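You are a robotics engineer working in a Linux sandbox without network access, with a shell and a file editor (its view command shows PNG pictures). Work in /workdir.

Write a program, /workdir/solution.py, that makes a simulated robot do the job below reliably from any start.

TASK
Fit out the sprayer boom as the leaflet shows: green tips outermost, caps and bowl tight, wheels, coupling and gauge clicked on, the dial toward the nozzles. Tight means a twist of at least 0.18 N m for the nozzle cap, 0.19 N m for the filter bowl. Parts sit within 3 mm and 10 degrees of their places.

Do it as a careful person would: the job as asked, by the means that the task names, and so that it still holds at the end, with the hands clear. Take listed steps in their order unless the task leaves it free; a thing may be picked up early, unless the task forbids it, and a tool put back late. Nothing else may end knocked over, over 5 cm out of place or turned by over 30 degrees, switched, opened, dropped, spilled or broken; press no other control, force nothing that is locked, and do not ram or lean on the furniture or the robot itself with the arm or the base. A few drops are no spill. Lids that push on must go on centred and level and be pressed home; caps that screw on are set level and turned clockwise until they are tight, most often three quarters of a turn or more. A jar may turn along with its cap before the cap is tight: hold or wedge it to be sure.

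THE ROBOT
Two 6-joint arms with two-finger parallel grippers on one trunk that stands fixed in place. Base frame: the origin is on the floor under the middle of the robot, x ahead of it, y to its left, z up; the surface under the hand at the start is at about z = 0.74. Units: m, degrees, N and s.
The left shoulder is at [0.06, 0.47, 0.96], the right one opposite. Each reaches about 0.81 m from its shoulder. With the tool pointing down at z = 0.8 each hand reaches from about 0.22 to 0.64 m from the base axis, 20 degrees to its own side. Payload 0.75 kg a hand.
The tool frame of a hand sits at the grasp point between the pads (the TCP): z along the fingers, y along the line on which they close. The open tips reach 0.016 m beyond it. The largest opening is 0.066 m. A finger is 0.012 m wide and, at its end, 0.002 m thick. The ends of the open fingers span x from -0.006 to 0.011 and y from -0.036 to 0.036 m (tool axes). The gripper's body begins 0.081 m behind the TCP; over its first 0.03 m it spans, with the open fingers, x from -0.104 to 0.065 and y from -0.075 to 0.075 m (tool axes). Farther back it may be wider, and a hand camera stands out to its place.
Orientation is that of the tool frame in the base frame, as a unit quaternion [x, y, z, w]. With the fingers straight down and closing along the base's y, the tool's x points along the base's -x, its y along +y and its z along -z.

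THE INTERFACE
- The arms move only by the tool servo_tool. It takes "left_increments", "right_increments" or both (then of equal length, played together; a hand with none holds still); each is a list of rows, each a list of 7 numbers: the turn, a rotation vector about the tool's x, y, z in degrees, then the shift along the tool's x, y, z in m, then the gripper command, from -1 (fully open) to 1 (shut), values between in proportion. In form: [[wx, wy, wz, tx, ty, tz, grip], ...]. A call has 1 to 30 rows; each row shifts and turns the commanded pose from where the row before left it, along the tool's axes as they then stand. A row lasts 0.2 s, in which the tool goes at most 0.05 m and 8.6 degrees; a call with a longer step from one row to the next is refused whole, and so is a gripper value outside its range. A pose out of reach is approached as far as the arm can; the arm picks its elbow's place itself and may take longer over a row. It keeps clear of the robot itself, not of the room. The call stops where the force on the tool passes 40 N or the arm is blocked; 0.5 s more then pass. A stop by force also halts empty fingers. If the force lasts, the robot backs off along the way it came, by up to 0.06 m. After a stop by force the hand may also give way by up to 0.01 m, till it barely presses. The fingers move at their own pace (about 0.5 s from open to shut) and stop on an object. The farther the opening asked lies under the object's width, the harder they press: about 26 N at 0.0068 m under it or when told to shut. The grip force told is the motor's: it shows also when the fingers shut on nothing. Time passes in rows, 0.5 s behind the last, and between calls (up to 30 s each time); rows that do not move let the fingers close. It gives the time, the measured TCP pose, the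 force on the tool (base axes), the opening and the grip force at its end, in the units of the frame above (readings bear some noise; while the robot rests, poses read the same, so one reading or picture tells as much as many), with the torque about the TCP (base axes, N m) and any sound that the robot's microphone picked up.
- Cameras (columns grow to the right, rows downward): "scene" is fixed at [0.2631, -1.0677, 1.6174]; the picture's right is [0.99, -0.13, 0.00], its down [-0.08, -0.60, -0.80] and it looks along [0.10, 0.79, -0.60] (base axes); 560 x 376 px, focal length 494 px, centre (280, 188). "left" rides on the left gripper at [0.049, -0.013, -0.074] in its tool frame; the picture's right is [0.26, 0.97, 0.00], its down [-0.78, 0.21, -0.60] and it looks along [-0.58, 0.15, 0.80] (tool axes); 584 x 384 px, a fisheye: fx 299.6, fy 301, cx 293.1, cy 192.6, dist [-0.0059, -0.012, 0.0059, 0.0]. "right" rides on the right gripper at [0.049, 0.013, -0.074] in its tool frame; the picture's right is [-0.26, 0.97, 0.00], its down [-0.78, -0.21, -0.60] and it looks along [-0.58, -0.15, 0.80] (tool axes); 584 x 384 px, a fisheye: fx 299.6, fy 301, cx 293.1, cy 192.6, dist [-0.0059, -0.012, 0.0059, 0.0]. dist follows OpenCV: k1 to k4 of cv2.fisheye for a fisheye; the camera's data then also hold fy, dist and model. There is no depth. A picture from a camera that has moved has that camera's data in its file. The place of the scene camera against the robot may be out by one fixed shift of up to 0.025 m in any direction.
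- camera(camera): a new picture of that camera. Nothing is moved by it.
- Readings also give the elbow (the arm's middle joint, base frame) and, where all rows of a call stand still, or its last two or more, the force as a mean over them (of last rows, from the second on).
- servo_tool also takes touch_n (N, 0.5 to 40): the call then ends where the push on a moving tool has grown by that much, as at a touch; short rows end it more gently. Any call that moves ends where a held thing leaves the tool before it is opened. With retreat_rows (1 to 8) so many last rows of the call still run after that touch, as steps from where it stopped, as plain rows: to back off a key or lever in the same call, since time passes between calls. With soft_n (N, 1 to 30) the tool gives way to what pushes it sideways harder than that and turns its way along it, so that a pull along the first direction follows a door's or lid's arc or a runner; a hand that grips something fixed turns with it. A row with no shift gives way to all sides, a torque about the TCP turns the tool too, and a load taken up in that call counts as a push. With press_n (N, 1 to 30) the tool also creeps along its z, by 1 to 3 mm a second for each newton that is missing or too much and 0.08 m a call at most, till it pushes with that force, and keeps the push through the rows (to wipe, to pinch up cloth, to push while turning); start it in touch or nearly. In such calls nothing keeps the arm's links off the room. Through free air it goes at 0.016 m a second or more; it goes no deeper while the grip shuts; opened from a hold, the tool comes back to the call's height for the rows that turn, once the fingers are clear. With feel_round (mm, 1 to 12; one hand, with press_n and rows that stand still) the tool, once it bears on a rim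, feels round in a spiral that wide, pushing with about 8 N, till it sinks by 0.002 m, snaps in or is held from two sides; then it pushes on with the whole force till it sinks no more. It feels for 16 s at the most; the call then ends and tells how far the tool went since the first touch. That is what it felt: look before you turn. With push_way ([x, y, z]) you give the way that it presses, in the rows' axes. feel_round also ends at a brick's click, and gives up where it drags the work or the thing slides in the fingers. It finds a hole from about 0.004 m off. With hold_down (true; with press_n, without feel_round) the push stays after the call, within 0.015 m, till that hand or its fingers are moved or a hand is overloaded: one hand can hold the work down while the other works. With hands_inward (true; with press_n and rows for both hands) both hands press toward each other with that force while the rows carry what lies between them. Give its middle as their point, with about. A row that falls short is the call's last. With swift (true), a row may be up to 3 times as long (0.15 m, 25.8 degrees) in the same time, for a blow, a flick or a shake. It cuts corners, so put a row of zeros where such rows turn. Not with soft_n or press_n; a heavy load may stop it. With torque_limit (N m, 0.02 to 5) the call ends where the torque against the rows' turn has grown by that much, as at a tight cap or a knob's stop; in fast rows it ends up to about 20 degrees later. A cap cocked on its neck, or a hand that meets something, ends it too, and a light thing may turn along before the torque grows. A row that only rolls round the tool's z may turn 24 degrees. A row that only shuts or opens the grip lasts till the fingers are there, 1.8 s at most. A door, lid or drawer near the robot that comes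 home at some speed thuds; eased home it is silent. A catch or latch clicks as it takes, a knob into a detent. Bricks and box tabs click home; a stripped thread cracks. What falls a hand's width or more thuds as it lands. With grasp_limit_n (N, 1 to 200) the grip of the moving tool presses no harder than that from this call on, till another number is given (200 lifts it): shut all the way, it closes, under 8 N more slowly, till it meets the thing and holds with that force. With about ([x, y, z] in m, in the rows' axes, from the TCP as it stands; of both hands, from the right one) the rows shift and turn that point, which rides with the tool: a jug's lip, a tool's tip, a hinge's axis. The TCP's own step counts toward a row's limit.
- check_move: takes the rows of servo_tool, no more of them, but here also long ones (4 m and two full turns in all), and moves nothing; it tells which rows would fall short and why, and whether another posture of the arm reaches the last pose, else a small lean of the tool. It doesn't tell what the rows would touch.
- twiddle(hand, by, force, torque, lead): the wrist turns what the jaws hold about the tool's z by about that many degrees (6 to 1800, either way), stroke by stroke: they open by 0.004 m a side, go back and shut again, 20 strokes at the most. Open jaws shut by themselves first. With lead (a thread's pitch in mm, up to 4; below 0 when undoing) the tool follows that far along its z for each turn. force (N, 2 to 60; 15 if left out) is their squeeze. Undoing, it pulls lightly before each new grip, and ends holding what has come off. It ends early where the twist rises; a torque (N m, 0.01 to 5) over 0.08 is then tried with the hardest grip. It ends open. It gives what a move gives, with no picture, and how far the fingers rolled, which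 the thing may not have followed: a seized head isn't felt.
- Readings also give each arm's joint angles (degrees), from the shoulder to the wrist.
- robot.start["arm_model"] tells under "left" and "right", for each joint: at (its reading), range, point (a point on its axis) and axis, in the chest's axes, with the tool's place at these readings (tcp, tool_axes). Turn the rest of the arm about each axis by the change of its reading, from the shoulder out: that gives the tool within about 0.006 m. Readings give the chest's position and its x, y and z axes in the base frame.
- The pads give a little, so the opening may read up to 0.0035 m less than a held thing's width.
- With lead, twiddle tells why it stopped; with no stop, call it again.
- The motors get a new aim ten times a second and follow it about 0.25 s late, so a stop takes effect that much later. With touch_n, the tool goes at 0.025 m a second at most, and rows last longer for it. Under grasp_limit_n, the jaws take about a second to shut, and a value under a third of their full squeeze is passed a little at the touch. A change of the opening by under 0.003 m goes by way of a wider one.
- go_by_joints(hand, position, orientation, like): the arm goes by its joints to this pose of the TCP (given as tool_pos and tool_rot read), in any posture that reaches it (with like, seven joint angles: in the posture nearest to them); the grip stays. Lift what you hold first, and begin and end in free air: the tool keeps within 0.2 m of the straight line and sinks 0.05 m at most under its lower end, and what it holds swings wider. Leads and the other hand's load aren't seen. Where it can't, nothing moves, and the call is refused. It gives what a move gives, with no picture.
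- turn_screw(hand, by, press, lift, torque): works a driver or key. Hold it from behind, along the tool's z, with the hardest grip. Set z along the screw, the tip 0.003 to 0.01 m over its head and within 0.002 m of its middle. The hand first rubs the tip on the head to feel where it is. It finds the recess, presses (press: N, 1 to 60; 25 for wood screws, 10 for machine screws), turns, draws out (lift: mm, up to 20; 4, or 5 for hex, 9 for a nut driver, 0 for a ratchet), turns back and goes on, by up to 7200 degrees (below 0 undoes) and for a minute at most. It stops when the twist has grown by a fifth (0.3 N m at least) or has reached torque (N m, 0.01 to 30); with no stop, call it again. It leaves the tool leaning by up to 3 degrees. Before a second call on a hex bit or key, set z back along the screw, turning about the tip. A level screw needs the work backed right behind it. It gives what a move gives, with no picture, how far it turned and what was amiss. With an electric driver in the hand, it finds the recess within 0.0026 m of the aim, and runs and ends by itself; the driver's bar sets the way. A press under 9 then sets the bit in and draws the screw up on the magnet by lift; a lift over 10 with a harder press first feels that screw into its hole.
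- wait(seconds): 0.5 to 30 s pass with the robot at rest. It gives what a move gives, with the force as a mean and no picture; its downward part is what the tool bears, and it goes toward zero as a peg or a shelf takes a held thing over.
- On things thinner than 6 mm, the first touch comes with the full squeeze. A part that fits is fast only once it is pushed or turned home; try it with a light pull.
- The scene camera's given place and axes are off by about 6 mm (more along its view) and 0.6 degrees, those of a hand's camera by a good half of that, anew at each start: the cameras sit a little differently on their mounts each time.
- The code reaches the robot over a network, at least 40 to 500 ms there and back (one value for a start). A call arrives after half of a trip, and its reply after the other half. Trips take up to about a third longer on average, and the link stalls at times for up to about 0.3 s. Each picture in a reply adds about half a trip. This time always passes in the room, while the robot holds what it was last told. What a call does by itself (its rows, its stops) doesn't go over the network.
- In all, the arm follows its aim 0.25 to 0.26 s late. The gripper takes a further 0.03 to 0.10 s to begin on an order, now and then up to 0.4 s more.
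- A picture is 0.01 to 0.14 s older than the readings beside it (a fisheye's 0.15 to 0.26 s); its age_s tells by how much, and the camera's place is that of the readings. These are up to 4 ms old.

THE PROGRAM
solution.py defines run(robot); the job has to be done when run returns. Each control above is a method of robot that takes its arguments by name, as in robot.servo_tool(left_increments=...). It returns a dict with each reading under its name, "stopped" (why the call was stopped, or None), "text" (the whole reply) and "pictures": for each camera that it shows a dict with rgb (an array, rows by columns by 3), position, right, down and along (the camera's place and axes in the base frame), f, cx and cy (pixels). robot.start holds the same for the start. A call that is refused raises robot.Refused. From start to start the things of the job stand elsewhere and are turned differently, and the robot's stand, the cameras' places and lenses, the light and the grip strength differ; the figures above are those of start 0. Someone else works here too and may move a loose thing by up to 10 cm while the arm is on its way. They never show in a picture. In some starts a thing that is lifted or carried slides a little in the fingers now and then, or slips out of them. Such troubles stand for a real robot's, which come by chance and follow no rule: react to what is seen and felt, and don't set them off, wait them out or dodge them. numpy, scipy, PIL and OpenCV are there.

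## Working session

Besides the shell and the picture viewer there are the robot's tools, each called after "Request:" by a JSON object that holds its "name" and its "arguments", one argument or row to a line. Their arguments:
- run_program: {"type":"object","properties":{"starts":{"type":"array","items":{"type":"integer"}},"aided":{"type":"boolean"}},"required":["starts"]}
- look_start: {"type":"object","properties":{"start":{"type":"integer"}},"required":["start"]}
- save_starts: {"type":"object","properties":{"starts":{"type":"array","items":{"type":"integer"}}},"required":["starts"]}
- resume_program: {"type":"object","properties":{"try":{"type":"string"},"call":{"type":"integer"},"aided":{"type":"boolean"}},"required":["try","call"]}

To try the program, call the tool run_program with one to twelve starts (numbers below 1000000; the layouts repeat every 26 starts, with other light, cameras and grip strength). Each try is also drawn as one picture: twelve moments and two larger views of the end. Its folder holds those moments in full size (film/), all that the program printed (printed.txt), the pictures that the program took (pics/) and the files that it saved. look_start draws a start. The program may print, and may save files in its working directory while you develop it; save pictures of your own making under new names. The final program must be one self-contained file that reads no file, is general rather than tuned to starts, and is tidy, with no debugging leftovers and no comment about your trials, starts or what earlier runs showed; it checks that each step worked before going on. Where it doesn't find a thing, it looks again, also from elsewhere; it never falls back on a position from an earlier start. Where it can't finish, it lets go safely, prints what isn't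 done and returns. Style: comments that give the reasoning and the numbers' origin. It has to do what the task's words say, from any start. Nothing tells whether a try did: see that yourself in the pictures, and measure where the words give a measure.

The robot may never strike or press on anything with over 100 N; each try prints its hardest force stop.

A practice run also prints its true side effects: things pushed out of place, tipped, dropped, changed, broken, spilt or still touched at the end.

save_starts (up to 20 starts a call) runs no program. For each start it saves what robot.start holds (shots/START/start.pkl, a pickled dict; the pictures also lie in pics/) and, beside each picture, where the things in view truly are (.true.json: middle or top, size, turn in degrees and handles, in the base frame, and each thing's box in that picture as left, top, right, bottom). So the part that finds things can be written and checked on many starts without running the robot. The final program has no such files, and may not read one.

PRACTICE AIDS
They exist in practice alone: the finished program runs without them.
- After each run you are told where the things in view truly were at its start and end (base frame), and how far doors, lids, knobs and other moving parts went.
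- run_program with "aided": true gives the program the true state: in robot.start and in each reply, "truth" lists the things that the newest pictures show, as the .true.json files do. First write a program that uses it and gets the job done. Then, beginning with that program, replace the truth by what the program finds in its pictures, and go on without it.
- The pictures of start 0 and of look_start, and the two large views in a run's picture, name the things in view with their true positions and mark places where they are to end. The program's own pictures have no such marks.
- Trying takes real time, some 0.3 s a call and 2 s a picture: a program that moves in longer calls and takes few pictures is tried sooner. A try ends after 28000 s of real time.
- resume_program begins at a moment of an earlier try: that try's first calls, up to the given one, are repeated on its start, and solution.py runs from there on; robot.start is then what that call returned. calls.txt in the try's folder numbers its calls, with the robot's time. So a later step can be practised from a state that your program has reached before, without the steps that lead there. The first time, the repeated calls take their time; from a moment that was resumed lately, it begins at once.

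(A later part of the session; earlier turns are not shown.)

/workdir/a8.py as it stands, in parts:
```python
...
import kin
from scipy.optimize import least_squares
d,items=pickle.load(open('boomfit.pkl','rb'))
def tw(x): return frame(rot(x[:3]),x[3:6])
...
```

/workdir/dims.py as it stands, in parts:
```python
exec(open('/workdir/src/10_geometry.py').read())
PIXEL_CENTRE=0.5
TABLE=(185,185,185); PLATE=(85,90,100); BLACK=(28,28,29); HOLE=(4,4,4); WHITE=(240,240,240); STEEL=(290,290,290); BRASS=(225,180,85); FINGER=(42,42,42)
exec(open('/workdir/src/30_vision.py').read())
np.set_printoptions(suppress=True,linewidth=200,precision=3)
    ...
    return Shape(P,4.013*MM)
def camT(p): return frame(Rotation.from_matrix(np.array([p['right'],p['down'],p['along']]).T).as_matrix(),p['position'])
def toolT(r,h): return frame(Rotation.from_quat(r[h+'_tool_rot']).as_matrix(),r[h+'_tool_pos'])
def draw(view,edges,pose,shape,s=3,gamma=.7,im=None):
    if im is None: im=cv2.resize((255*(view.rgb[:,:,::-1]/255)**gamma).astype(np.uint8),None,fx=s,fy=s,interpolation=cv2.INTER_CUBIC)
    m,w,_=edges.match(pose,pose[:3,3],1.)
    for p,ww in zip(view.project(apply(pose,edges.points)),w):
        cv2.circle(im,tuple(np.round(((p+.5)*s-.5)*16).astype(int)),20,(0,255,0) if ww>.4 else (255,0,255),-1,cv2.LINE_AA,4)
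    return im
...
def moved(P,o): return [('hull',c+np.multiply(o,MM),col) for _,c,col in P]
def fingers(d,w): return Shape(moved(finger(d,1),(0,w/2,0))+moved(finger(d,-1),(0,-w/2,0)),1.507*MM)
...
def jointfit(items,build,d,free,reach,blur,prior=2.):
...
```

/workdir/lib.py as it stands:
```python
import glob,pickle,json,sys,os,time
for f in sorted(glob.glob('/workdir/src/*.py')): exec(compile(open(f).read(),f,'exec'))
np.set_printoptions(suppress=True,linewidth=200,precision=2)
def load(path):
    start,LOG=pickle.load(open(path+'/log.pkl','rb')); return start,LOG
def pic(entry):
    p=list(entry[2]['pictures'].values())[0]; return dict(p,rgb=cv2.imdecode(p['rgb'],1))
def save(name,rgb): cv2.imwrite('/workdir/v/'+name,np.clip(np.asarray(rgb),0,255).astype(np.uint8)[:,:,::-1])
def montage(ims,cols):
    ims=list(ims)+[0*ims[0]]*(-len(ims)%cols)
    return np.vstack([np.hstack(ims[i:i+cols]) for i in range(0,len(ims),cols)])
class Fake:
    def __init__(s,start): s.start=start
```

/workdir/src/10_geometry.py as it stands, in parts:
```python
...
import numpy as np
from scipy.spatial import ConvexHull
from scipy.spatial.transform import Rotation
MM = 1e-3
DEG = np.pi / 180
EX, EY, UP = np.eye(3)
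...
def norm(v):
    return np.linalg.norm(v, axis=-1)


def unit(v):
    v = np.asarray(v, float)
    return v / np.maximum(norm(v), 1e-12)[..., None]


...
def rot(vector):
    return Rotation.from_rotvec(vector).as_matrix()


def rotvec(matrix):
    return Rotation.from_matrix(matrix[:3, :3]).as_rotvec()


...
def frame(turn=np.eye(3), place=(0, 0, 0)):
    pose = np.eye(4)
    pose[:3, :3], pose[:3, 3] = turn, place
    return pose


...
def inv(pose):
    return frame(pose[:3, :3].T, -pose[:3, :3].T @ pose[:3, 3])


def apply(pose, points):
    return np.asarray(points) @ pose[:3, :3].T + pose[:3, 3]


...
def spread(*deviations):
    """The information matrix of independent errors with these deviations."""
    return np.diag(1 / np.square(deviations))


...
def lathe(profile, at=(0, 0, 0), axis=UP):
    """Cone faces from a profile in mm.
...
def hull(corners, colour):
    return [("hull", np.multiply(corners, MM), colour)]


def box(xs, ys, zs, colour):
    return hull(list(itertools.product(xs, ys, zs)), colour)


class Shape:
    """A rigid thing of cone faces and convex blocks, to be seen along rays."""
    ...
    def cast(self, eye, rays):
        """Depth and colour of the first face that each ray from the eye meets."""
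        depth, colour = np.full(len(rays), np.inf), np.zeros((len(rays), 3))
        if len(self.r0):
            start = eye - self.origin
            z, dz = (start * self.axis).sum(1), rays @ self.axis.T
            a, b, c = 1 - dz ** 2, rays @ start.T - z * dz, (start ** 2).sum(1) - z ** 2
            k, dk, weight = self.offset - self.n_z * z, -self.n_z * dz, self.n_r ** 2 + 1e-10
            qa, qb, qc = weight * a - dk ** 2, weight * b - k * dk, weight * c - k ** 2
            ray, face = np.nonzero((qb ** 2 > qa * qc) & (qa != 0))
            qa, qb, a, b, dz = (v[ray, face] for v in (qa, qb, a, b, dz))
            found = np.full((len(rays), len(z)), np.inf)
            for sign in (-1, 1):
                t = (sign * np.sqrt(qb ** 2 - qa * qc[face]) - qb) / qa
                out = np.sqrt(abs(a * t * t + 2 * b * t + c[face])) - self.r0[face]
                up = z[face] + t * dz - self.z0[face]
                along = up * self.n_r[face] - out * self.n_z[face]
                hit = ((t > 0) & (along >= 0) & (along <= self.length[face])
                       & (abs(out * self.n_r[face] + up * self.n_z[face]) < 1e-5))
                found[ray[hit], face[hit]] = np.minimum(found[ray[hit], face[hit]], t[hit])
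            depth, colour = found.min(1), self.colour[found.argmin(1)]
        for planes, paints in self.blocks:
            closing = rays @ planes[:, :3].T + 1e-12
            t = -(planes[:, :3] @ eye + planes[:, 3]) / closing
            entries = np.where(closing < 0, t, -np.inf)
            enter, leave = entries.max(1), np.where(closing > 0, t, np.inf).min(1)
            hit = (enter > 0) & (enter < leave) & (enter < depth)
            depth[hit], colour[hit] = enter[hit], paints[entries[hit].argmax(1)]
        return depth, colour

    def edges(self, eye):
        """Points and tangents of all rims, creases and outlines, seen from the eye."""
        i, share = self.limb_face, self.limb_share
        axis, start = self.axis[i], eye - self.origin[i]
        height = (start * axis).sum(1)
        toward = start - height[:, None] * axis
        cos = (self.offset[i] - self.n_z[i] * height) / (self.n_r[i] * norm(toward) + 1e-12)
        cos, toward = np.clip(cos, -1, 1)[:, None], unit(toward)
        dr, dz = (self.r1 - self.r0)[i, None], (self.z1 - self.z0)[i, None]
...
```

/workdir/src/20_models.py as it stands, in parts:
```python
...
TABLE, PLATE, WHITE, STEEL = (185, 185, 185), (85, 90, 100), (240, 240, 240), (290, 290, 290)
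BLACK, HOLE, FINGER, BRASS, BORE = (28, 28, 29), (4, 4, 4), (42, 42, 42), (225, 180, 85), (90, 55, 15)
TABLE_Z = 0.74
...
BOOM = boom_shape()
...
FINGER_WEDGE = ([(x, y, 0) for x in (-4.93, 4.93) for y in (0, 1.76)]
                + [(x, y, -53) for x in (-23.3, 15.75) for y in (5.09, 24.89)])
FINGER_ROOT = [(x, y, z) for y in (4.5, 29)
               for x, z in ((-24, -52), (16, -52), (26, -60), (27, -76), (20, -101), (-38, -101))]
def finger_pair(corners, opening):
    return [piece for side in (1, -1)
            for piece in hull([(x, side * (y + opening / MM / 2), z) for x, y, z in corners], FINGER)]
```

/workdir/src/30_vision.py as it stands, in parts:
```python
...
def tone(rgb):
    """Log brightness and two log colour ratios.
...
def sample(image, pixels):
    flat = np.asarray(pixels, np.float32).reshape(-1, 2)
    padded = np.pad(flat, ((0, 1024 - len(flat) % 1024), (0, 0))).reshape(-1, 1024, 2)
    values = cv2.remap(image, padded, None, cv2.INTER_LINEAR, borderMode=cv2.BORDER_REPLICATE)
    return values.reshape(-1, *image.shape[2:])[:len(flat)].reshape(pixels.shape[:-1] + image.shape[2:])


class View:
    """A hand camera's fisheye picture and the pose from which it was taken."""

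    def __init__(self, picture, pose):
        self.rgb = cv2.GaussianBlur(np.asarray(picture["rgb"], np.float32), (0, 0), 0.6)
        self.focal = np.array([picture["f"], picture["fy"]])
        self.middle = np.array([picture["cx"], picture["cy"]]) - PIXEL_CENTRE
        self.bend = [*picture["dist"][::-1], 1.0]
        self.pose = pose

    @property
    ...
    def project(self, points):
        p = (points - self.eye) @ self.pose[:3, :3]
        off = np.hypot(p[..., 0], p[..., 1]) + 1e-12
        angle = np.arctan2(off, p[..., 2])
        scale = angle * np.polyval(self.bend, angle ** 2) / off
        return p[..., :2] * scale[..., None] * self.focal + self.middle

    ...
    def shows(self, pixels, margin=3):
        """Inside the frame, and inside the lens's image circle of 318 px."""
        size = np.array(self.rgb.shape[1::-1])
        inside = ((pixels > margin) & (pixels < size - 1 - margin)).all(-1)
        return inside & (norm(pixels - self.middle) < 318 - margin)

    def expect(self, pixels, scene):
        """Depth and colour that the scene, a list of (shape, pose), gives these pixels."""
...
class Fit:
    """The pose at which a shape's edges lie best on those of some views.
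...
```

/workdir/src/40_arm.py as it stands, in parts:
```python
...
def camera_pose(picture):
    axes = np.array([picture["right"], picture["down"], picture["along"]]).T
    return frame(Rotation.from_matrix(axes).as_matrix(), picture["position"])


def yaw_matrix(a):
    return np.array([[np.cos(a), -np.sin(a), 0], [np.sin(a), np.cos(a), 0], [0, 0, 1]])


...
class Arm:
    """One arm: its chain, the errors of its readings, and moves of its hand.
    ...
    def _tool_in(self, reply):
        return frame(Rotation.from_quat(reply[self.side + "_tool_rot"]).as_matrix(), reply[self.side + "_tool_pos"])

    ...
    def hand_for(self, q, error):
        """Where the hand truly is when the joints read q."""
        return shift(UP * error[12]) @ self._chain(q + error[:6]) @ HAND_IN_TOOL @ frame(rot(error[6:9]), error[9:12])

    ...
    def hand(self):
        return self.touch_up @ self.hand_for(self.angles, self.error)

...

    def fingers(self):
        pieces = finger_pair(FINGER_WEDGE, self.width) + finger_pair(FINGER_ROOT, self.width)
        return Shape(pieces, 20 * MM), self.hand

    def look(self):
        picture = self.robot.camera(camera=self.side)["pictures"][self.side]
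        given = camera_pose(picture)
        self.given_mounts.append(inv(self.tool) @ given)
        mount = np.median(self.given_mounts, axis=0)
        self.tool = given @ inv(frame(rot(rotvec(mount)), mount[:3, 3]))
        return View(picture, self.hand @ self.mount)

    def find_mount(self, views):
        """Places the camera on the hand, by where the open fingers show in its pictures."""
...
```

View /workdir/v/a.png

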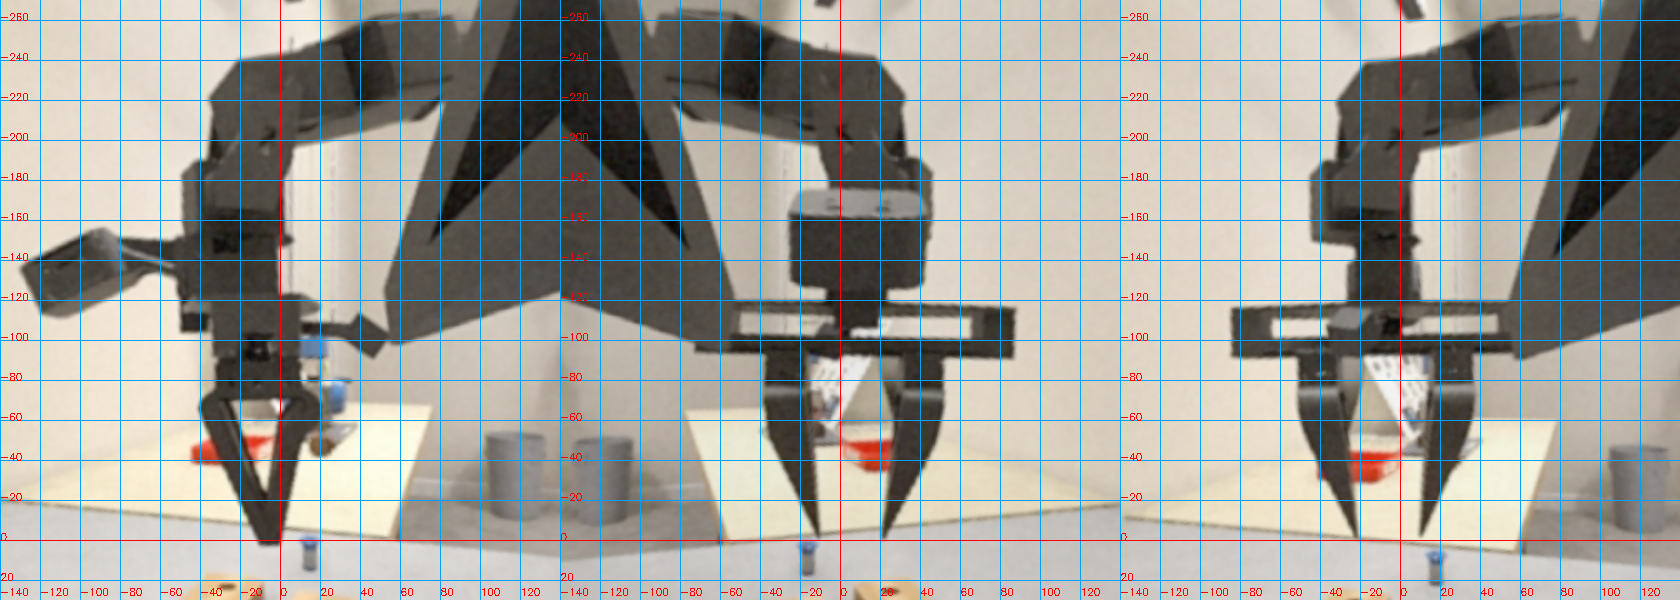

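```bash
cd /workdir
cat exp/e2.py | head -30; cat > b3.py <<'E'
from lib import *
log=pickle.load(open('runs/006_start0/log.pkl','rb'))
P=[(k,h,p) for n,h,k,p in log if n=='pic']
print([(k,h) for k,h,p in P][::5],len(P))
pos=dict(strainer=(.377,.543,.755),green=(.548,.52,.751),red=(.604,.317,.751),cap=(.351,.348,.75),bowl=(.363,.035,.77),screen=(.338,-.248,.766),coupling=(.395,-.23,.763),wheel=(.56,-.237,.75),gauge=(.384,-.376,.778))
rows={}
for k,h,p in P:
    if k in pos:
        v=View(p,camera_pose(p)); c=v.project(np.array(pos[k])); s=190 if k in('bowl','gauge','screen','coupling') else 130
        rows.setdefault(k,[]).append(cv2.resize(cv2.getRectSubPix(np.asarray(p['rgb']),(s,s),tuple(c))[::-1,::-1],(210,210),interpolation=cv2.INTER_CUBIC))
save('a.png',np.hstack([np.vstack(r[:5]) for r in rows.values()]))
E
export OMP_NUM_THREADS=1; python3 b3.py
```

```text
def main(robot,L,R):
    for a,sg in ((L,1),(R,-1)): a.go(a.orient([.35,sg*.45,1.0]))
    if abs(robot.start['left_tool_pos'][0]-.403)<.001:
      for a,name,p in [(L,'strainer',[.377,.543,.769]),(L,'green',[.548,.52,.762]),(L,'red',[.604,.317,.762]),(L,'cap',[.351,.348,.759]),(R,'bowl',[.363,.035,.801]),(R,'screen',[.338,-.248,.792]),(R,'coupling',[.395,-.23,.786]),(R,'wheel',[.56,-.237,.761]),(R,'gauge',[.384,-.376,.816])]:
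        p=np.array(p); o=p-a.sh;o[2]=0;o/=np.linalg.norm(o)
        a.go(a.orient([p[0],p[1],.9]))
        for off,z,yaw,lean in [(0,.03,0,0),(0,.03,-70,0),(0,.03,70,0),(-.05,.03,0,20),(-.04,.0,0,35)]:
            a.go(a.orient(p+o*off+UP*z,yaw,lean)); a.pic(name)
        a.go(a.orient([p[0]-o[0]*.04,p[1]-o[1]*.04,.9]))
        if name=='cap': a.go(a.orient([.35,.45,1.0]))
      return
    a=L
    a.go(a.orient([.44,.05,.9])); q0=a.K.ik(a.C,a.q)
    for j in (0,1,2,3,4,5):
        for d in list(range(1,7))+list(range(5,-7,-1))+list(range(-5,1)):
            q=q0.copy(); q[j]+=np.radians(d*(.15 if j==0 else .25)); a.go(a.K.fk(q)); LOG.append(('id',j,q,a.q))
    for i in range(4): a.call('wait',seconds=1); LOG.append(('id',9,q,a.q))
    a.go(a.orient([.35,.45,1.0]))
    a=R; a.grip=1
    p=np.array([.58,-.28,.9]); a.go(a.orient(p))
    for z in (.79,.77,.76,.755,.75,.745,.74,.73,.72,.71,.72,.73,.74,.75,.76,.77,.79):
        p[2]=z; a.go(a.orient(p),step=.005 if z<.78 else .02); LOG.append(('press',0,a.C,a.T))
        if z in (.77,.74,.71): a.pic('press')
    p[2]=.73; a.go(a.orient(p),step=.004,touch_n=4); LOG.append(('press',1,a.C,a.T)); print(a.r['text'][:200],a.r['stopped'])
    a.rows([[0,0,0,0,0,-.02,1]]); LOG.append(('press',2,a.C,a.T))
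    a.rows([[0,0,0,0,0,.005,1]]*3); LOG.append(('press',2,a.C,a.T))
    a.rows([[0,0,0,0,0,0,1]]*20,press_n=10); LOG.append(('press',3,a.C,a.T)); print(a.r['text'][:200],a.r['stopped'],[k for k in a.r if k not in robot.start])
    a.rows([[0,0,0,0,0,0,1]]); LOG.append(('press',4,a.C,a.T))
    a.rows([[0,0,0,0,0,-.03,1]]); LOG.append(('press',5,a.C,a.T))
[('strainer', 'left'), ('green', 'left'), ('red', 'left'), ('cap', 'left'), ('bowl', 'right'), ('screen', 'right'), ('coupling', 'right'), ('wheel', 'right'), ('gauge', 'right')] 45
```

View /workdir/v/a.png

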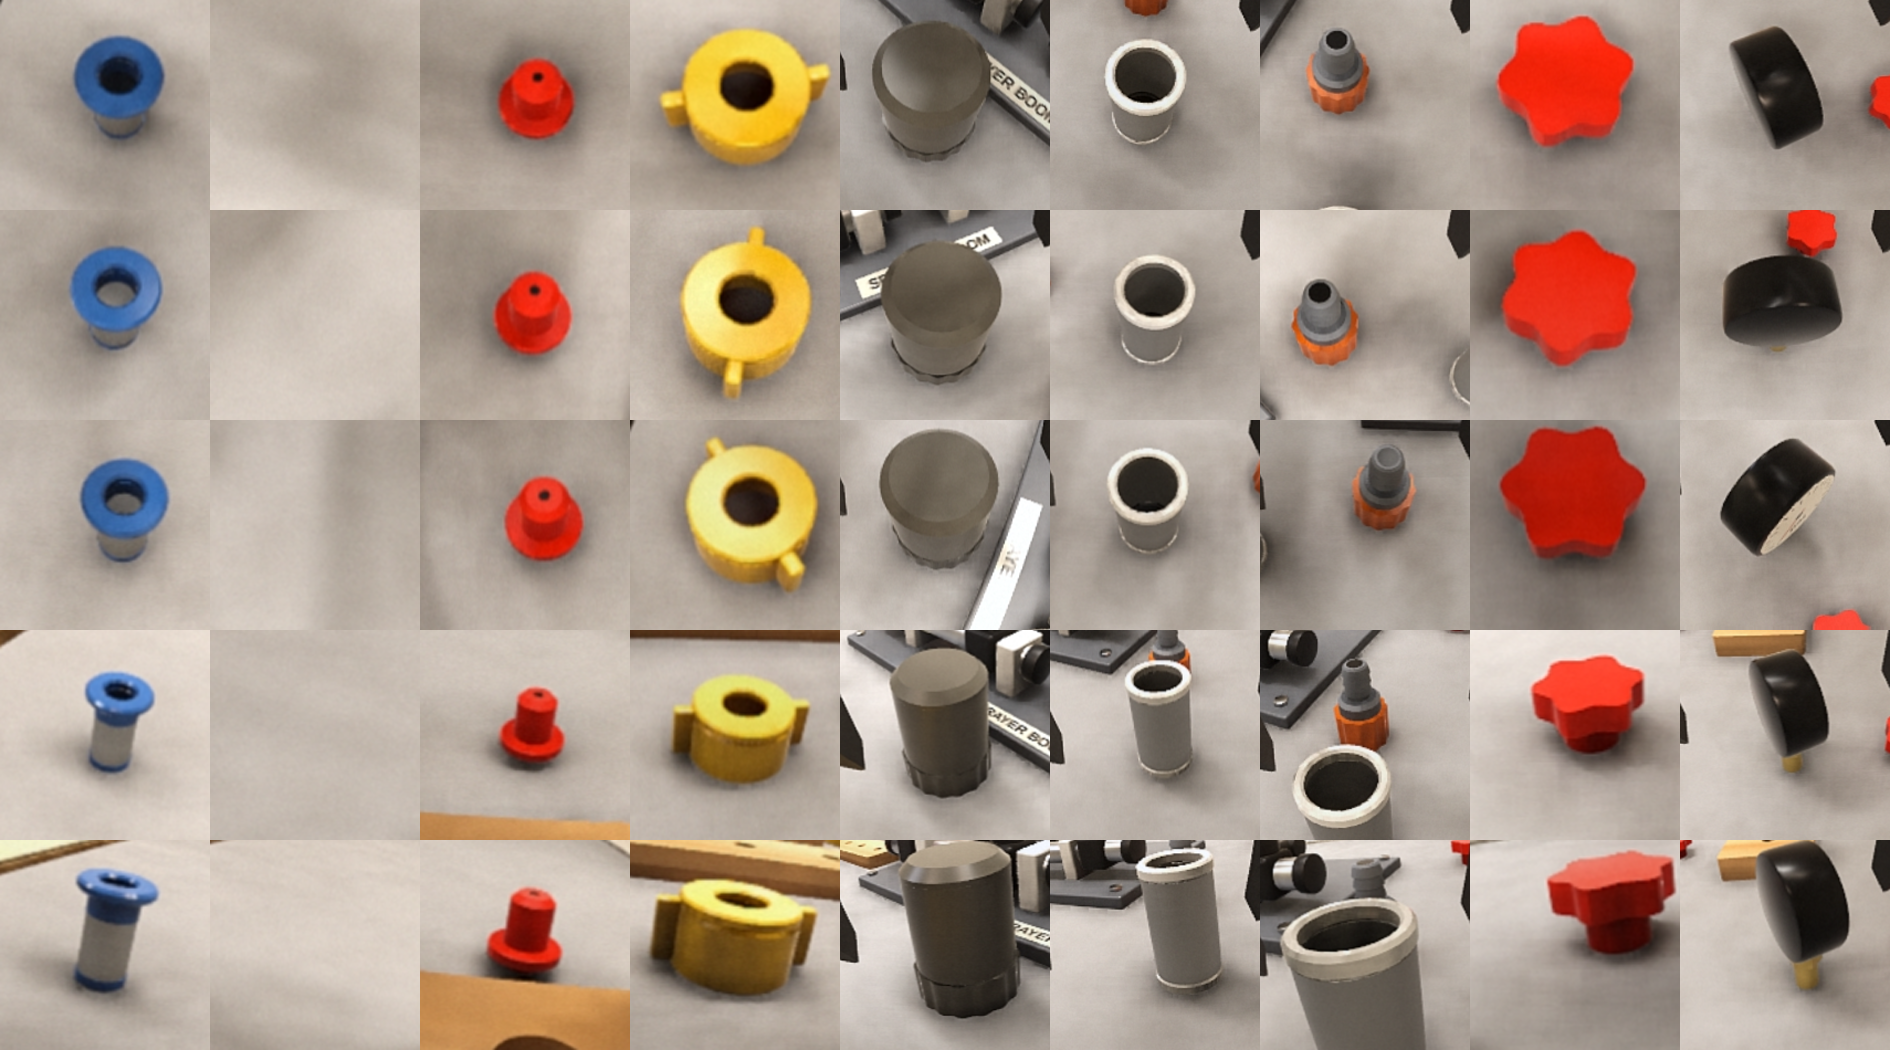

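```bash
cd /workdir; cat > pdims.py <<'E'
from lib import *
src=open('dims.py').read(); exec(src[src.index('def camT'):])
BLUE,RED,GREEN,YELLOW,ORANGE,MESH,SMOKE,GREY=(55,115,200),(240,35,20),(60,160,50),(250,210,70),(255,115,30),(200,200,200),(105,102,98),(115,120,128)
PD=dict(
 strainer=dict(rf=6.2,zf=2.5,rm=6,zm=20,rn=6.3,zn=26.5,R=10.5,H=29,ri=5,zi=23,c=.6),
 red=dict(rs=4,zs=6,R=10,zf=8.5,rb=5.5,zb=20,rt=3.8,H=22,rh=1),
 cap=dict(R=15.5,c=1.,H=19,ri=6.7,zi=16,W=21,t=1.75,w0=3,w1=17),
 bowl=dict(R=22.3,zr=12,rb=21,zb=57,rt=17.5,H=61),
 screen=dict(rs=12,zs=4,rl=14.2,zl=6,rm=13.5,zm=48,R=14.5,H=52,ri=11.3,zi=49),
 coupling=dict(R=13,zs=22,r1=10,z1=28,rb=6.5,zb=43,rt=5,H=46,ri=4),
 wheel=dict(rh=7.5,zh=12,H=21,R=16,w=1.7,v=13.2),
 gauge=dict(rs=5,R=25,zc=51,t=11,c=1.5,rd=22))
FIXED=dict(strainer='R',red='R',cap='R',bowl='H',screen='H',coupling='H',wheel='R',gauge='R')
def part(d,name):
    class g: pass
    g.__dict__; [setattr(g,k,v) for k,v in d.items()]
    if name=='strainer': P=lathe([BLUE,(0,0),(g.rf,0),(g.rf,g.zf),(g.rm,g.zf),MESH,(g.rm,g.zm),BLUE,(g.rn,g.zm),(g.rn,g.zn),(g.R,g.zn),(g.R,g.H-g.c),(g.R-g.c,g.H),(g.ri,g.H),(20,45,90),(g.ri,g.zi),(0,g.zi)])
    if name=='red': P=lathe([RED,(0,0),(g.rs,0),(g.rs,g.zs),(g.R,g.zs),(g.R,g.zf),(g.rb,g.zf),(g.rb,g.zb),(g.rt,g.H),(g.rh,g.H),BLACK,(0,g.H)])
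    if name=='cap': P=lathe([YELLOW,(0,0),(g.R,0),(g.R,g.H-g.c),(g.R-g.c,g.H),(g.ri,g.H),(g.ri,g.zi),(50,30,10),(0,g.zi)])+box((15,g.W),(-g.t,g.t),(g.w0,g.w1),YELLOW)+box((-15,-g.W),(-g.t,g.t),(g.w0,g.w1),YELLOW)
    if name=='bowl': P=lathe([SMOKE,(0,0),(g.R,0),(g.R,g.zr),(g.rb,g.zr),(g.rb,g.zb),(g.rt,g.H),(0,g.H)])
    if name=='screen': P=lathe([WHITE,(0,0),(g.rs,0),(g.rs,g.zs),(g.rl,g.zs),(g.rl,g.zl),(g.rm,g.zl),MESH,(g.rm,g.zm),(300,300,300),(g.R,g.zm),(g.R,g.H),WHITE,(g.ri,g.H),(g.ri,g.zi),BLACK,(0,g.zi)])
    if name=='coupling': P=lathe([ORANGE,(0,0),(g.R,0),(g.R,g.zs),(g.r1,g.zs),GREY,(g.r1,g.z1),(g.rb,g.z1),(g.rb,g.zb),(g.rt,g.H),(g.ri,g.H),BLACK,(0,g.H)])
    if name=='wheel':
        P=lathe([RED,(0,0),(g.rh,0),(g.rh,g.zh)])
        for a in (0,60,120): P+=hull(np.array([(sx*x,sy*y,z) for sx in(1,-1) for sy in(1,-1) for z in(g.zh,g.H) for x,y in((g.R,g.w),(g.v*.866,g.v*.5))])@rot(UP*a*DEG),RED)
    if name=='gauge':
        P=lathe([BRASS,(0,0),(g.rs,0),(g.rs,28)])+lathe([BLACK,(0,-g.t),(g.R-g.c,-g.t),(g.R,g.c-g.t),(g.R,g.t-g.c),(g.R-g.c,g.t),(g.rd,g.t),(330,330,330),(0,g.t)],(0,0,g.zc),-EX)
    return Shape(P,(2.503 if name in('bowl','gauge') else 1.507)*MM)
E
cat > b4.py <<'E'
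from pdims import *
log=pickle.load(open('runs/006_start0/log.pkl','rb'))
P=[(k,h,p) for n,h,k,p in log if n=='pic']
pos=dict(strainer=(.377,.543,0),red=(.604,.317,0),cap=(.351,.348,94),bowl=(.363,.035,0),screen=(.338,-.248,0),coupling=(.395,-.23,0),wheel=(.56,-.237,0),gauge=(.384,-.376,28))
start=pickle.load(open('shots/0/start.pkl','rb')); A={h:Arm(Fake(start),h) for h in('left','right')}
for h,a in A.items(): a.find_mount([View(p,None) for k,hh,p in P if hh==h][:3]); print(a.mount[:3,3]/MM)
ims=[];out={}
for name,(x,y,yaw) in pos.items():
    d=dict(PD[name]); S=part(d,name); items=[]
    for k,h,p in P:
        if k!=name: continue
        a=A[h]; a.tool=toolT(p['reading'],h); v=View(p,a.hand@a.mount); oth=[a.fingers()]
        c=v.project(np.array([x,y,.76])).astype(int); v.rgb*=185/np.median(v.rgb[max(0,c[1]-90):c[1]+90,c[0]-90:c[0]+90],(0,1))
        best=None
        for yw in dict(wheel=(0,20,40),gauge=(yaw+90,yaw-90)).get(name,[yaw]):
            for dx in(-.01,0,.01):
                for dy in(-.01,0,.01):
                    f=Fit([(v,oth)],S,frame(rot(UP*yw*DEG),[x+dx,y+dy,.74]),spread(2*DEG,2*DEG,15*DEG,*[8*MM]*3),(14,6,3))
                    if best is None or f.share>best.share: best=f
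        items.append(dict(views=[(v,oth)],pose=best.pose,belief=spread(*[5*DEG]*3,*[8*MM]*3),arg=(name,),min=.4))
    for reach in ((5,),(5,),(4,),(4,),(3,),(3,),(3,),(3,)):
        so=sys.stdout; sys.stdout=open(os.devnull,'w'); jointfit(items,part,d,[k for k in d if k not in(FIXED[name],'c','rh')],reach,2 if reach[0]>3 else 1,prior=.7); sys.stdout=so
    print(name,{k:round(v,1) for k,v in d.items()},[round(it['fit'].share,2) for it in items]); out[name]=d
    col=[]
    for it in items:
        v=it['views'][0][0]; im=draw(v.moved(v.pose),it['fit'].edges[0],it['pose'],None,3,im=cv2.resize(np.clip(v.rgb,0,255).astype(np.uint8),None,fx=3,fy=3,interpolation=cv2.INTER_CUBIC))
        c=apply(it['pose'],S.centre); s=int(3*300*2.1*S.radius/norm(c-v.eye)); col.append(cv2.resize(cv2.getRectSubPix(im,(s,s),tuple(v.project(c)*3+1))[::-1,::-1],(240,240),interpolation=cv2.INTER_AREA))
    ims.append(np.vstack(col))
save('a.png',np.hstack(ims))
E
export OMP_NUM_THREADS=1; time python3 b4.py
```

```text
[ 46.28  -9.41 -87.9 ]
[ 48.57  13.27 -89.66]
strainer {'rf': 7.2, 'zf': 3.1, 'rm': 6.8, 'zm': 19.3, 'rn': 6.9, 'zn': 26.1, 'R': 10.5, 'H': 28.3, 'ri': 4.9, 'zi': 19.6, 'c': 0.6} [np.float64(0.45), np.float64(0.46), np.float64(0.45), np.float64(0.67), np.float64(0.69)]
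red {'rs': 3.5, 'zs': 5.0, 'R': 10, 'zf': 7.7, 'rb': 5.9, 'zb': 20.6, 'rt': 4.3, 'H': 22.4, 'rh': 1} [np.float64(0.45), np.float64(0.46), np.float64(0.48), np.float64(0.66), np.float64(0.59)]
cap {'R': 15.5, 'c': 1.0, 'H': 18.6, 'ri': 6.5, 'zi': 18.0, 'W': 20.7, 't': 1.9, 'w0': 1.8, 'w1': 17.3} [np.float64(0.68), np.float64(0.61), np.float64(0.54), np.float64(0.69), np.float64(0.54)]
bowl {'R': 22.8, 'zr': 12.3, 'rb': 22.6, 'zb': 55.9, 'rt': 18.9, 'H': 61} [np.float64(0.37), np.float64(0.4), np.float64(0.5), np.float64(0.44), np.float64(0.48)]
screen {'rs': 12.0, 'zs': 4.0, 'rl': 15.2, 'zl': 5.8, 'rm': 13.6, 'zm': 47.8, 'R': 13.7, 'H': 52, 'ri': 10.7, 'zi': 52.0} [np.float64(0.67), np.float64(0.65), np.float64(0.68), np.float64(0.77), np.float64(0.77)]
coupling {'R': 13.5, 'zs': 19.9, 'r1': 10.9, 'z1': 26.0, 'rb': 8.3, 'zb': 35.8, 'rt': 3.9, 'H': 46, 'ri': 3.9} [np.float64(0.59), np.float64(0.61), np.float64(0.43), np.float64(0.58), np.float64(0.19)]
wheel {'rh': 7.5, 'zh': 11.5, 'H': 20.2, 'R': 16, 'w': 1.3, 'v': 13.1} [np.float64(0.58), np.float64(0.64), np.float64(0.48), np.float64(0.71), np.float64(0.62)]
gauge {'rs': 5.8, 'R': 25, 'zc': 52.3, 't': 11.2, 'c': 1.5, 'rd': 22.5} [np.float64(0.61), np.float64(0.6), np.float64(0.58), np.float64(0.51), np.float64(0.55)]
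real	0m17.944s
user	0m17.883s
sys	0m0.140s
```

View /workdir/v/a.png

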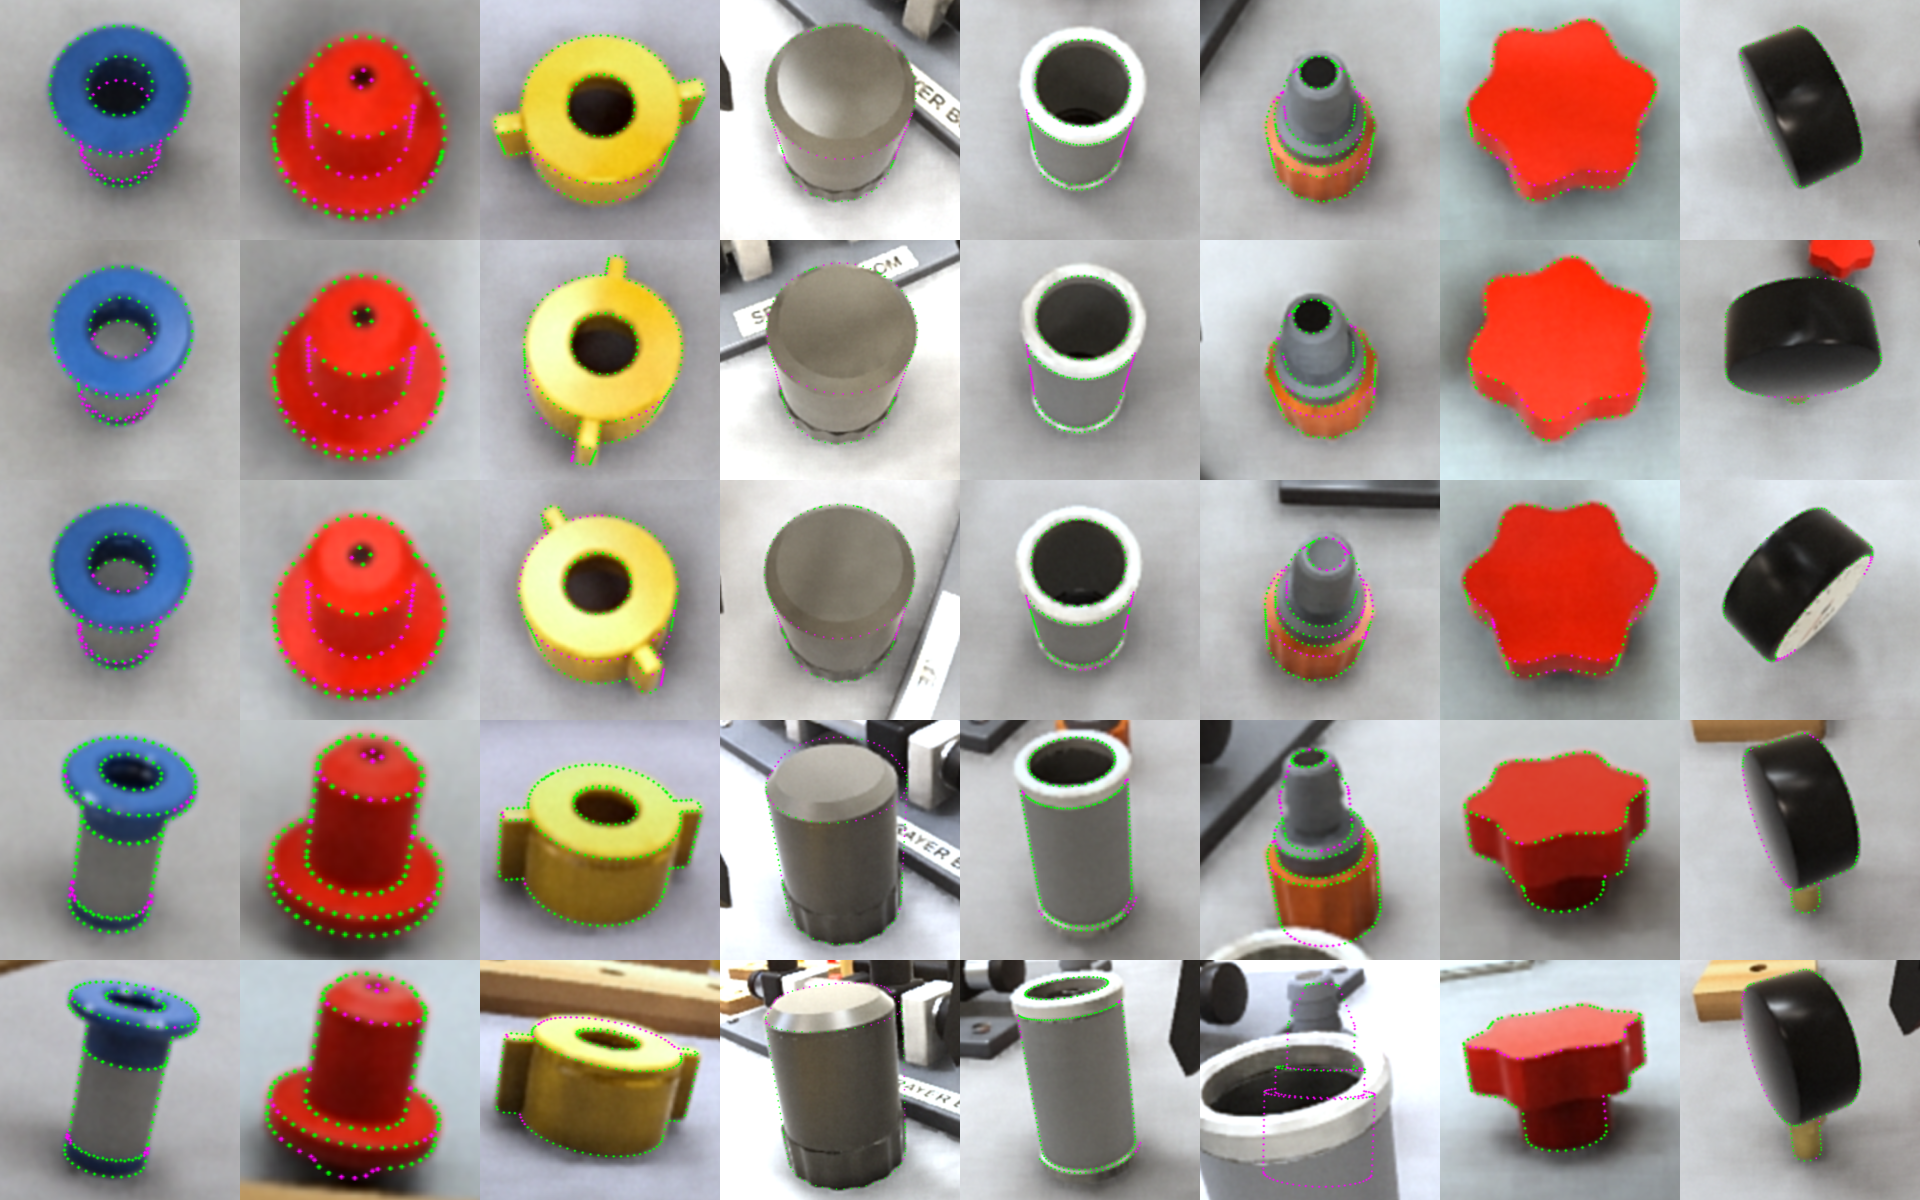

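```bash
cd /workdir
cat > src/50_boom.py <<'E'


# ---------------------------------------------------------------- the boom, and the arms' errors

def upright(x, y, yaw=0.0, z=TABLE_Z):
    return frame(yaw_matrix(yaw), (x, y, z))


def grid(*axes):
    return np.stack(np.meshgrid(*axes, indexing="ij"), -1).reshape(-1, len(axes))


def likeliest_boom(view, fingers, xs, ys, yaws):
    """Of a grid of poses, the one whose pattern of plate, pipes and clamps correlates best with the view."""
    eye = np.array([-0.1, 0, 1.0])
    rays = unit(grid(np.arange(-0.095, 0.1, 0.012), np.arange(-0.21, 0.22, 0.014), [0]) - eye)
    depth, colour = BOOM.cast(eye, rays)
    bench = np.isinf(depth)
    depth[bench], colour[bench] = -eye[2] / rays[bench, 2], TABLE
    points, pattern = eye + depth[:, None] * rays, tone(colour) - tone(colour).mean(0)
    image, free = cv2.GaussianBlur(tone(view.rgb), (0, 0), 2.5), np.isinf(view.depths([fingers])).astype(np.float32)
    best = (-1, None)
    for yaw in yaws:
        places = grid(xs, ys, [TABLE_Z])
        pixels = view.project(points @ yaw_matrix(yaw).T + places[:, None])
        weight = (sample(free, pixels) * view.shows(pixels))[..., None]
        seen = sample(image, pixels)
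        seen = (seen - (seen * weight).sum(1, keepdims=True) / (weight.sum(1, keepdims=True) + 1)) * weight
        score = (seen * pattern).sum((1, 2)) / np.sqrt((seen ** 2).sum((1, 2)) * (pattern ** 2).sum() + 1e-6)
        if score.max() > best[0]:
            best = (score.max(), frame(yaw_matrix(yaw), places[score.argmax()]))
    return best


class Boom:
    """The boom's pose. Being rigid and rich in edges, it also serves as the arms' calibration target."""

    LOCKED = 0.4        # share of edges found; a right fit has over 0.5, a wrong one under 0.3
    # How far the readings may be out: the task gives some mm and 2 to 6 degrees.
    ERRORS = np.r_[np.array([1, 1, 1.5, 3, 3, 3, 1.5, 1.5, 1.5]) * DEG, np.array([3, 3, 3, 3]) * MM]
    PLAY = np.r_[np.array([0.25, 0.25, 0.6]) * DEG, [0.6 * MM] * 3]     # what no fixed error explains

    def __init__(self, arms):
        self.arms, self.pose, self.sightings = arms, None, []

    def fit(self, view, others, pose, reaches):
        fit = Fit([(view, others)], BOOM, pose, spread(*[3 * DEG] * 3, *[12 * MM] * 3), reaches)
        return fit if fit.share > self.LOCKED and fit.count > 100 else None

    def sight(self, arm, view):
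        """Looks for the boom in a view, and if it is there, learns from it."""
        view = arm.placed(view)
        fingers = arm.fingers(view)
        if self.pose is None:       # anywhere that both arms might reach
            ranges = np.arange(0.36, 0.6, 0.01), np.arange(-0.4, 0.4, 0.01), np.arange(-20, 21, 5) * DEG
        else:
            steps = np.arange(-2, 3) * 0.6 if any(s[0] is arm for s in self.sightings) else np.arange(-6, 7)
            ranges = self.pose[0, 3] + steps * 0.01, self.pose[1, 3] + steps * 0.01, rotvec(self.pose)[2] + steps * 2 * DEG
        fit = self.fit(view, [fingers], likeliest_boom(view, fingers, *ranges)[1], (14, 10, 6, 3))
        if fit is None:
            return False
        hand = fingers[1]
        to_hand = np.kron(np.eye(2), hand[:3, :3].T)
        to_hand[3:, :3] = hand[:3, :3].T @ np.cross(np.eye(3), hand[:3, 3] - apply(fit.pose, BOOM.centre)).T
        doubt = to_hand @ np.linalg.inv(fit.information) @ to_hand.T + np.diag(self.PLAY ** 2)
        self.sightings.append((arm, view.angles, inv(hand) @ fit.pose, np.linalg.inv(np.linalg.cholesky(doubt))))
        if self.pose is None:
            self.pose = fit.pose
        self._solve()
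        return True

    def _solve(self):
        """The boom's pose, flat on the bench, and the arms' errors that best explain all sightings."""
        def unpack(x):
            return upright(x[0] / 100, x[1] / 100, x[2] * DEG), dict(zip(self.arms, x[3:].reshape(2, -1) * self.ERRORS))

        def misses(x):
            pose, errors = unpack(x)
            rests = [(seen @ inv(pose) @ arm.hand_for(q, errors[arm]), weight) for arm, q, seen, weight in self.sightings]
            return np.concatenate([x[3:]] + [weight @ np.r_[rotvec(rest), rest[:3, 3]] for rest, weight in rests])

        start = np.r_[self.pose[:2, 3] * 100, rotvec(self.pose)[2] / DEG,
                      np.concatenate([arm.error / self.ERRORS for arm in self.arms])]
        self.pose, errors = unpack(least_squares(misses, start, loss="soft_l1", f_scale=2, max_nfev=8).x)
        for arm in self.arms:
            arm.error = errors[arm]
E
python3 - <<'E'
import re
def sub(f,a,b):
    s=open(f).read(); assert s.count(a)==1,(f,a,s.count(a)); open(f,'w').write(s.replace(a,b))
sub('src/10_geometry.py','from scipy.spatial import ConvexHull','from scipy.optimize import least_squares\nfrom scipy.spatial import ConvexHull')
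sub('src/30_vision.py','''        return depth, colour


class Edges''','''        return depth, colour

    def depths(self, scene, step=4):
        """A coarse depth picture of the scene."""
        rows, columns = (np.arange(step / 2 - 0.5, n, step) for n in self.rgb.shape[:2])
        depth = self.expect(grid(rows, columns)[:, ::-1], scene)[0].reshape(len(rows), -1)
        return cv2.resize(depth, self.rgb.shape[1::-1], interpolation=cv2.INTER_NEAREST)


class Edges''')
sub('src/30_vision.py','def __init__(self, picture, pose):','def __init__(self, picture, pose, angles=None):')
sub('src/30_vision.py','''1.0]
        self.pose = pose''','''1.0]
        self.pose, self.angles = pose, angles''')
sub('src/40_arm.py','''    def fingers(self):
        pieces = finger_pair(FINGER_WEDGE, self.width) + finger_pair(FINGER_ROOT, self.width)
        return Shape(pieces, 20 * MM), self.hand
''','''    def fingers(self, view):
        """The fingers, as something that hides part of a view."""
        pieces = finger_pair(FINGER_WEDGE, self.width) + finger_pair(FINGER_ROOT, self.width)
        return Shape(pieces, 20 * MM), view.pose @ inv(self.mount)

    def placed(self, view):
        """An earlier view, placed by what is now known of the arm's errors."""
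        return view.moved(self.hand_for(view.angles, self.error) @ self.mount)
''')
sub('src/40_arm.py','return View(picture, self.hand @ self.mount)','return View(picture, self.hand @ self.mount, self.angles)')
E
cat >> lib.py <<'E'
def sub(f,a,b):
    s=open(f).read(); assert s.count(a)==1,(f,a,s.count(a)); open(f,'w').write(s.replace(a,b))
class Replay:
    def __init__(s,start): s.start=start
    def camera(s,camera): return {'pictures':{camera:s.next}}
def replay_views(path):
    start,LOG=load(path); rb=Replay(start); A={h:Arm(rb,h) for h in('left','right')}; out=[]
    for e in LOG:
        if e[0]=='servo_tool':
            for a in A.values(): a.reply=e[2]; a.tool=a._tool_in(e[2])
        if e[0]=='camera':
            a=A[e[1]['camera']]; rb.next=pic(e); out.append((a,a.look()))
    for a in A.values(): a.reply=start
    return list(A.values()),out
E
cat > b5.py <<'E'
from lib import *
res={}
for s in sys.argv[1:]:
    arms,V=replay_views(f'runs/007_start{s}'); V=V[:22]; B=Boom(arms); t=time.time()
    for a in arms: a.find_mount([v for b,v in V if b is a][:3])
    ok=[int(B.sight(*V[i])) for i in [2,3,13,14,6,7,8,9,10,17,18,19,20,21]]
    r=np.array([np.r_[rotvec(x)/DEG,x[:3,3]/MM] for a,q,seen,w in B.sightings for x in [seen@inv(B.pose)@a.hand_for(q,a.error)]])
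    print(s,ok,B.pose[:2,3]/MM,(rotvec(B.pose)[2]/DEG).round(1),'rms',r.std(0),round(time.time()-t))
    for a in arms: print('   ',a.error[:9]/DEG,a.error[9:]/MM)
    pickle.dump((B.pose,[(a.error,a.mount) for a in arms]),open(f'runs/007_start{s}/cal.pkl','wb'))
E
export OMP_NUM_THREADS=1; (python3 b5.py 1 2 5 12 > o1.txt 2>&1 & python3 b5.py 17 18 4 25 > o2.txt 2>&1; wait; cat o1.txt o2.txt)
```

```text
1 [1, 1, 1, 1, 1, 1, 1, 1, 1, 1, 1, 1, 1, 1] [468.7  -86.67] -0.6 rms [0.17 0.17 0.06 0.58 0.45 0.45] 9
    [ 0.25 -0.05  0.01 -2.29 -0.37 -0.88  0.04 -0.01 -0.21] [-0.73 -0.76 -0.11 -1.05]
    [-0.47 -0.36  0.88 -0.54  1.3  -1.15 -0.25 -0.24 -0.28] [ 0.46 -0.22 -0.33 -1.08]
2 [1, 1, 1, 1, 1, 1, 1, 1, 1, 1, 1, 1, 1, 1] [466.94  20.81] 0.0 rms [0.19 0.23 0.06 0.72 0.72 0.72] 9
    [-0.77  0.47 -0.49  2.05  1.64 -2.95  0.18  0.06 -0.7 ] [ 0.13  1.24  0.13 -0.37]
    [ 0.62  0.14 -0.33 -1.54  1.59 -1.65 -0.2   0.05 -0.42] [-0.43  0.82  0.34 -1.06]
5 [1, 1, 1, 1, 1, 1, 1, 1, 1, 1, 1, 1, 1, 1] [469.56  20.76] 0.1 rms [0.18 0.19 0.04 0.65 0.45 0.69] 7
    [ 0.24  0.05 -0.11 -0.61  1.21 -1.57  0.26  0.19 -0.4 ] [-0.67  1.42  0.17 -0.29]
    [-0.47 -0.24  0.25  1.28  0.54 -1.06 -0.04  0.09 -0.27] [-0.63  0.66 -0.04 -1.14]
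12 [1, 1, 1, 1, 1, 1, 1, 1, 1, 1, 1, 1, 1, 1] [472.65 -80.23] -0.1 rms [0.2  0.18 0.06 0.59 0.56 0.56] 8
    [-0.21  0.31 -0.73  0.17  0.1   1.51  0.27  0.06  0.35] [ 1.12  1.2   0.12 -1.35]
    [-0.83 -0.1   0.21  1.76  0.17  0.12  0.51 -0.21  0.01] [ 0.4   1.    0.12 -1.29]
17 [1, 1, 1, 1, 1, 1, 1, 1, 1, 1, 1, 1, 1, 1] [470.82 118.8 ] -0.4 rms [0.17 0.23 0.05 0.75 0.61 0.71] 7
    [ 0.36 -0.26  0.54 -1.99 -0.67 -2.21  0.29 -0.07 -0.54] [ 0.31  1.17 -1.36 -1.01]
    [-2.08 -0.47  0.47  4.5   1.77 -2.69 -0.26 -0.25 -0.63] [-0.32  0.03 -0.61 -2.13]
18 [1, 1, 1, 1, 1, 1, 1, 1, 1, 1, 1, 1, 1, 1] [ 468.8  -134.72] 0.0 rms [0.16 0.17 0.07 0.63 0.56 0.97] 7
    [ 1.02  0.02 -0.74 -3.85  2.01 -2.99  0.06 -0.23 -0.71] [-1.94  1.46  0.67 -0.67]
    [ 1.33  0.22 -0.12 -4.61  1.44  1.61 -0.05 -0.37  0.39] [-0.59  0.04  0.2   0.09]
4 [1, 1, 1, 1, 1, 1, 1, 1, 1, 1, 1, 1, 1, 1] [475.96 -76.88] 0.4 rms [0.17 0.17 0.05 0.7  0.43 0.79] 8
    [ 0.67  0.03 -0.23 -0.7   0.89  1.76  0.47  0.32  0.41] [-1.21  0.75 -0.24 -1.43]
    [ 0.14  0.06 -0.39  0.63 -1.15  2.46 -0.09  0.02  0.57] [-0.59  0.23  0.29 -0.48]
25 [1, 1, 1, 1, 1, 1, 1, 1, 1, 1, 1, 1, 1, 1] [419.31  75.24] 1.0 rms [0.15 0.2  0.08 0.42 0.57 0.83] 7
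    [ 2.21  0.12 -0.52 -3.16  3.76  0.63  0.14  0.19  0.14] [-0.6   1.39 -0.17  0.25]
    [ 0.45 -0.23  0.26  1.08 -1.9  -3.47 -0.33  0.08 -0.78] [-0.49  0.18 -0.84 -1.15]
```

```bash
cd /workdir; cat >> lib.py <<'E'
def calibrated(s):
    arms,V=replay_views(f'runs/007_start{s}'); B=Boom(arms); B.pose,c=pickle.load(open(f'runs/007_start{s}/cal.pkl','rb'))
    for a,(e,m) in zip(arms,c): a.error,a.mount=e,m
    return arms,B,[(a,a.placed(v)) for a,v in V[:22]]
E
cat > b6.py <<'E'
from lib import *
ims=[]
for s in (1,2,5,12,17,18,4,25):
    arms,B,V=calibrated(s); xs,ys=np.arange(.4,-.3,-.0016),np.arange(.74,-.74,-.0016); P=apply(B.pose,grid(xs,ys,[.016])); st=[]
    for a,v in V:
        px=v.project(P); m=cv2.erode(np.isinf(v.depths([a.fingers(v)])).astype(np.float32),np.ones((13,13)))
        w=sample(m,px)*v.shows(px)*(-unit(P-v.eye)[:,2])**30; st.append((sample(v.rgb,px)*w[:,None],w))
    im=(sum(a for a,b in st)/(sum(b for a,b in st)[:,None]+1e-20)).reshape(len(xs),len(ys),3).astype(np.uint8)
    for g in np.arange(-.7,.71,.1):
        for h in np.arange(-.2,.41,.1): cv2.drawMarker(im,(int((.74-g)/.0016),int((.4-h)/.0016)),(255,0,255),0,5)
    cv2.putText(im,str(s),(5,25),0,.8,(255,0,0),2); ims.append(im)
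save('a.png',montage(ims,2))
E
export OMP_NUM_THREADS=1; time python3 b6.py
```

```text
real	0m18.638s
user	0m18.635s
sys	0m0.875s
```

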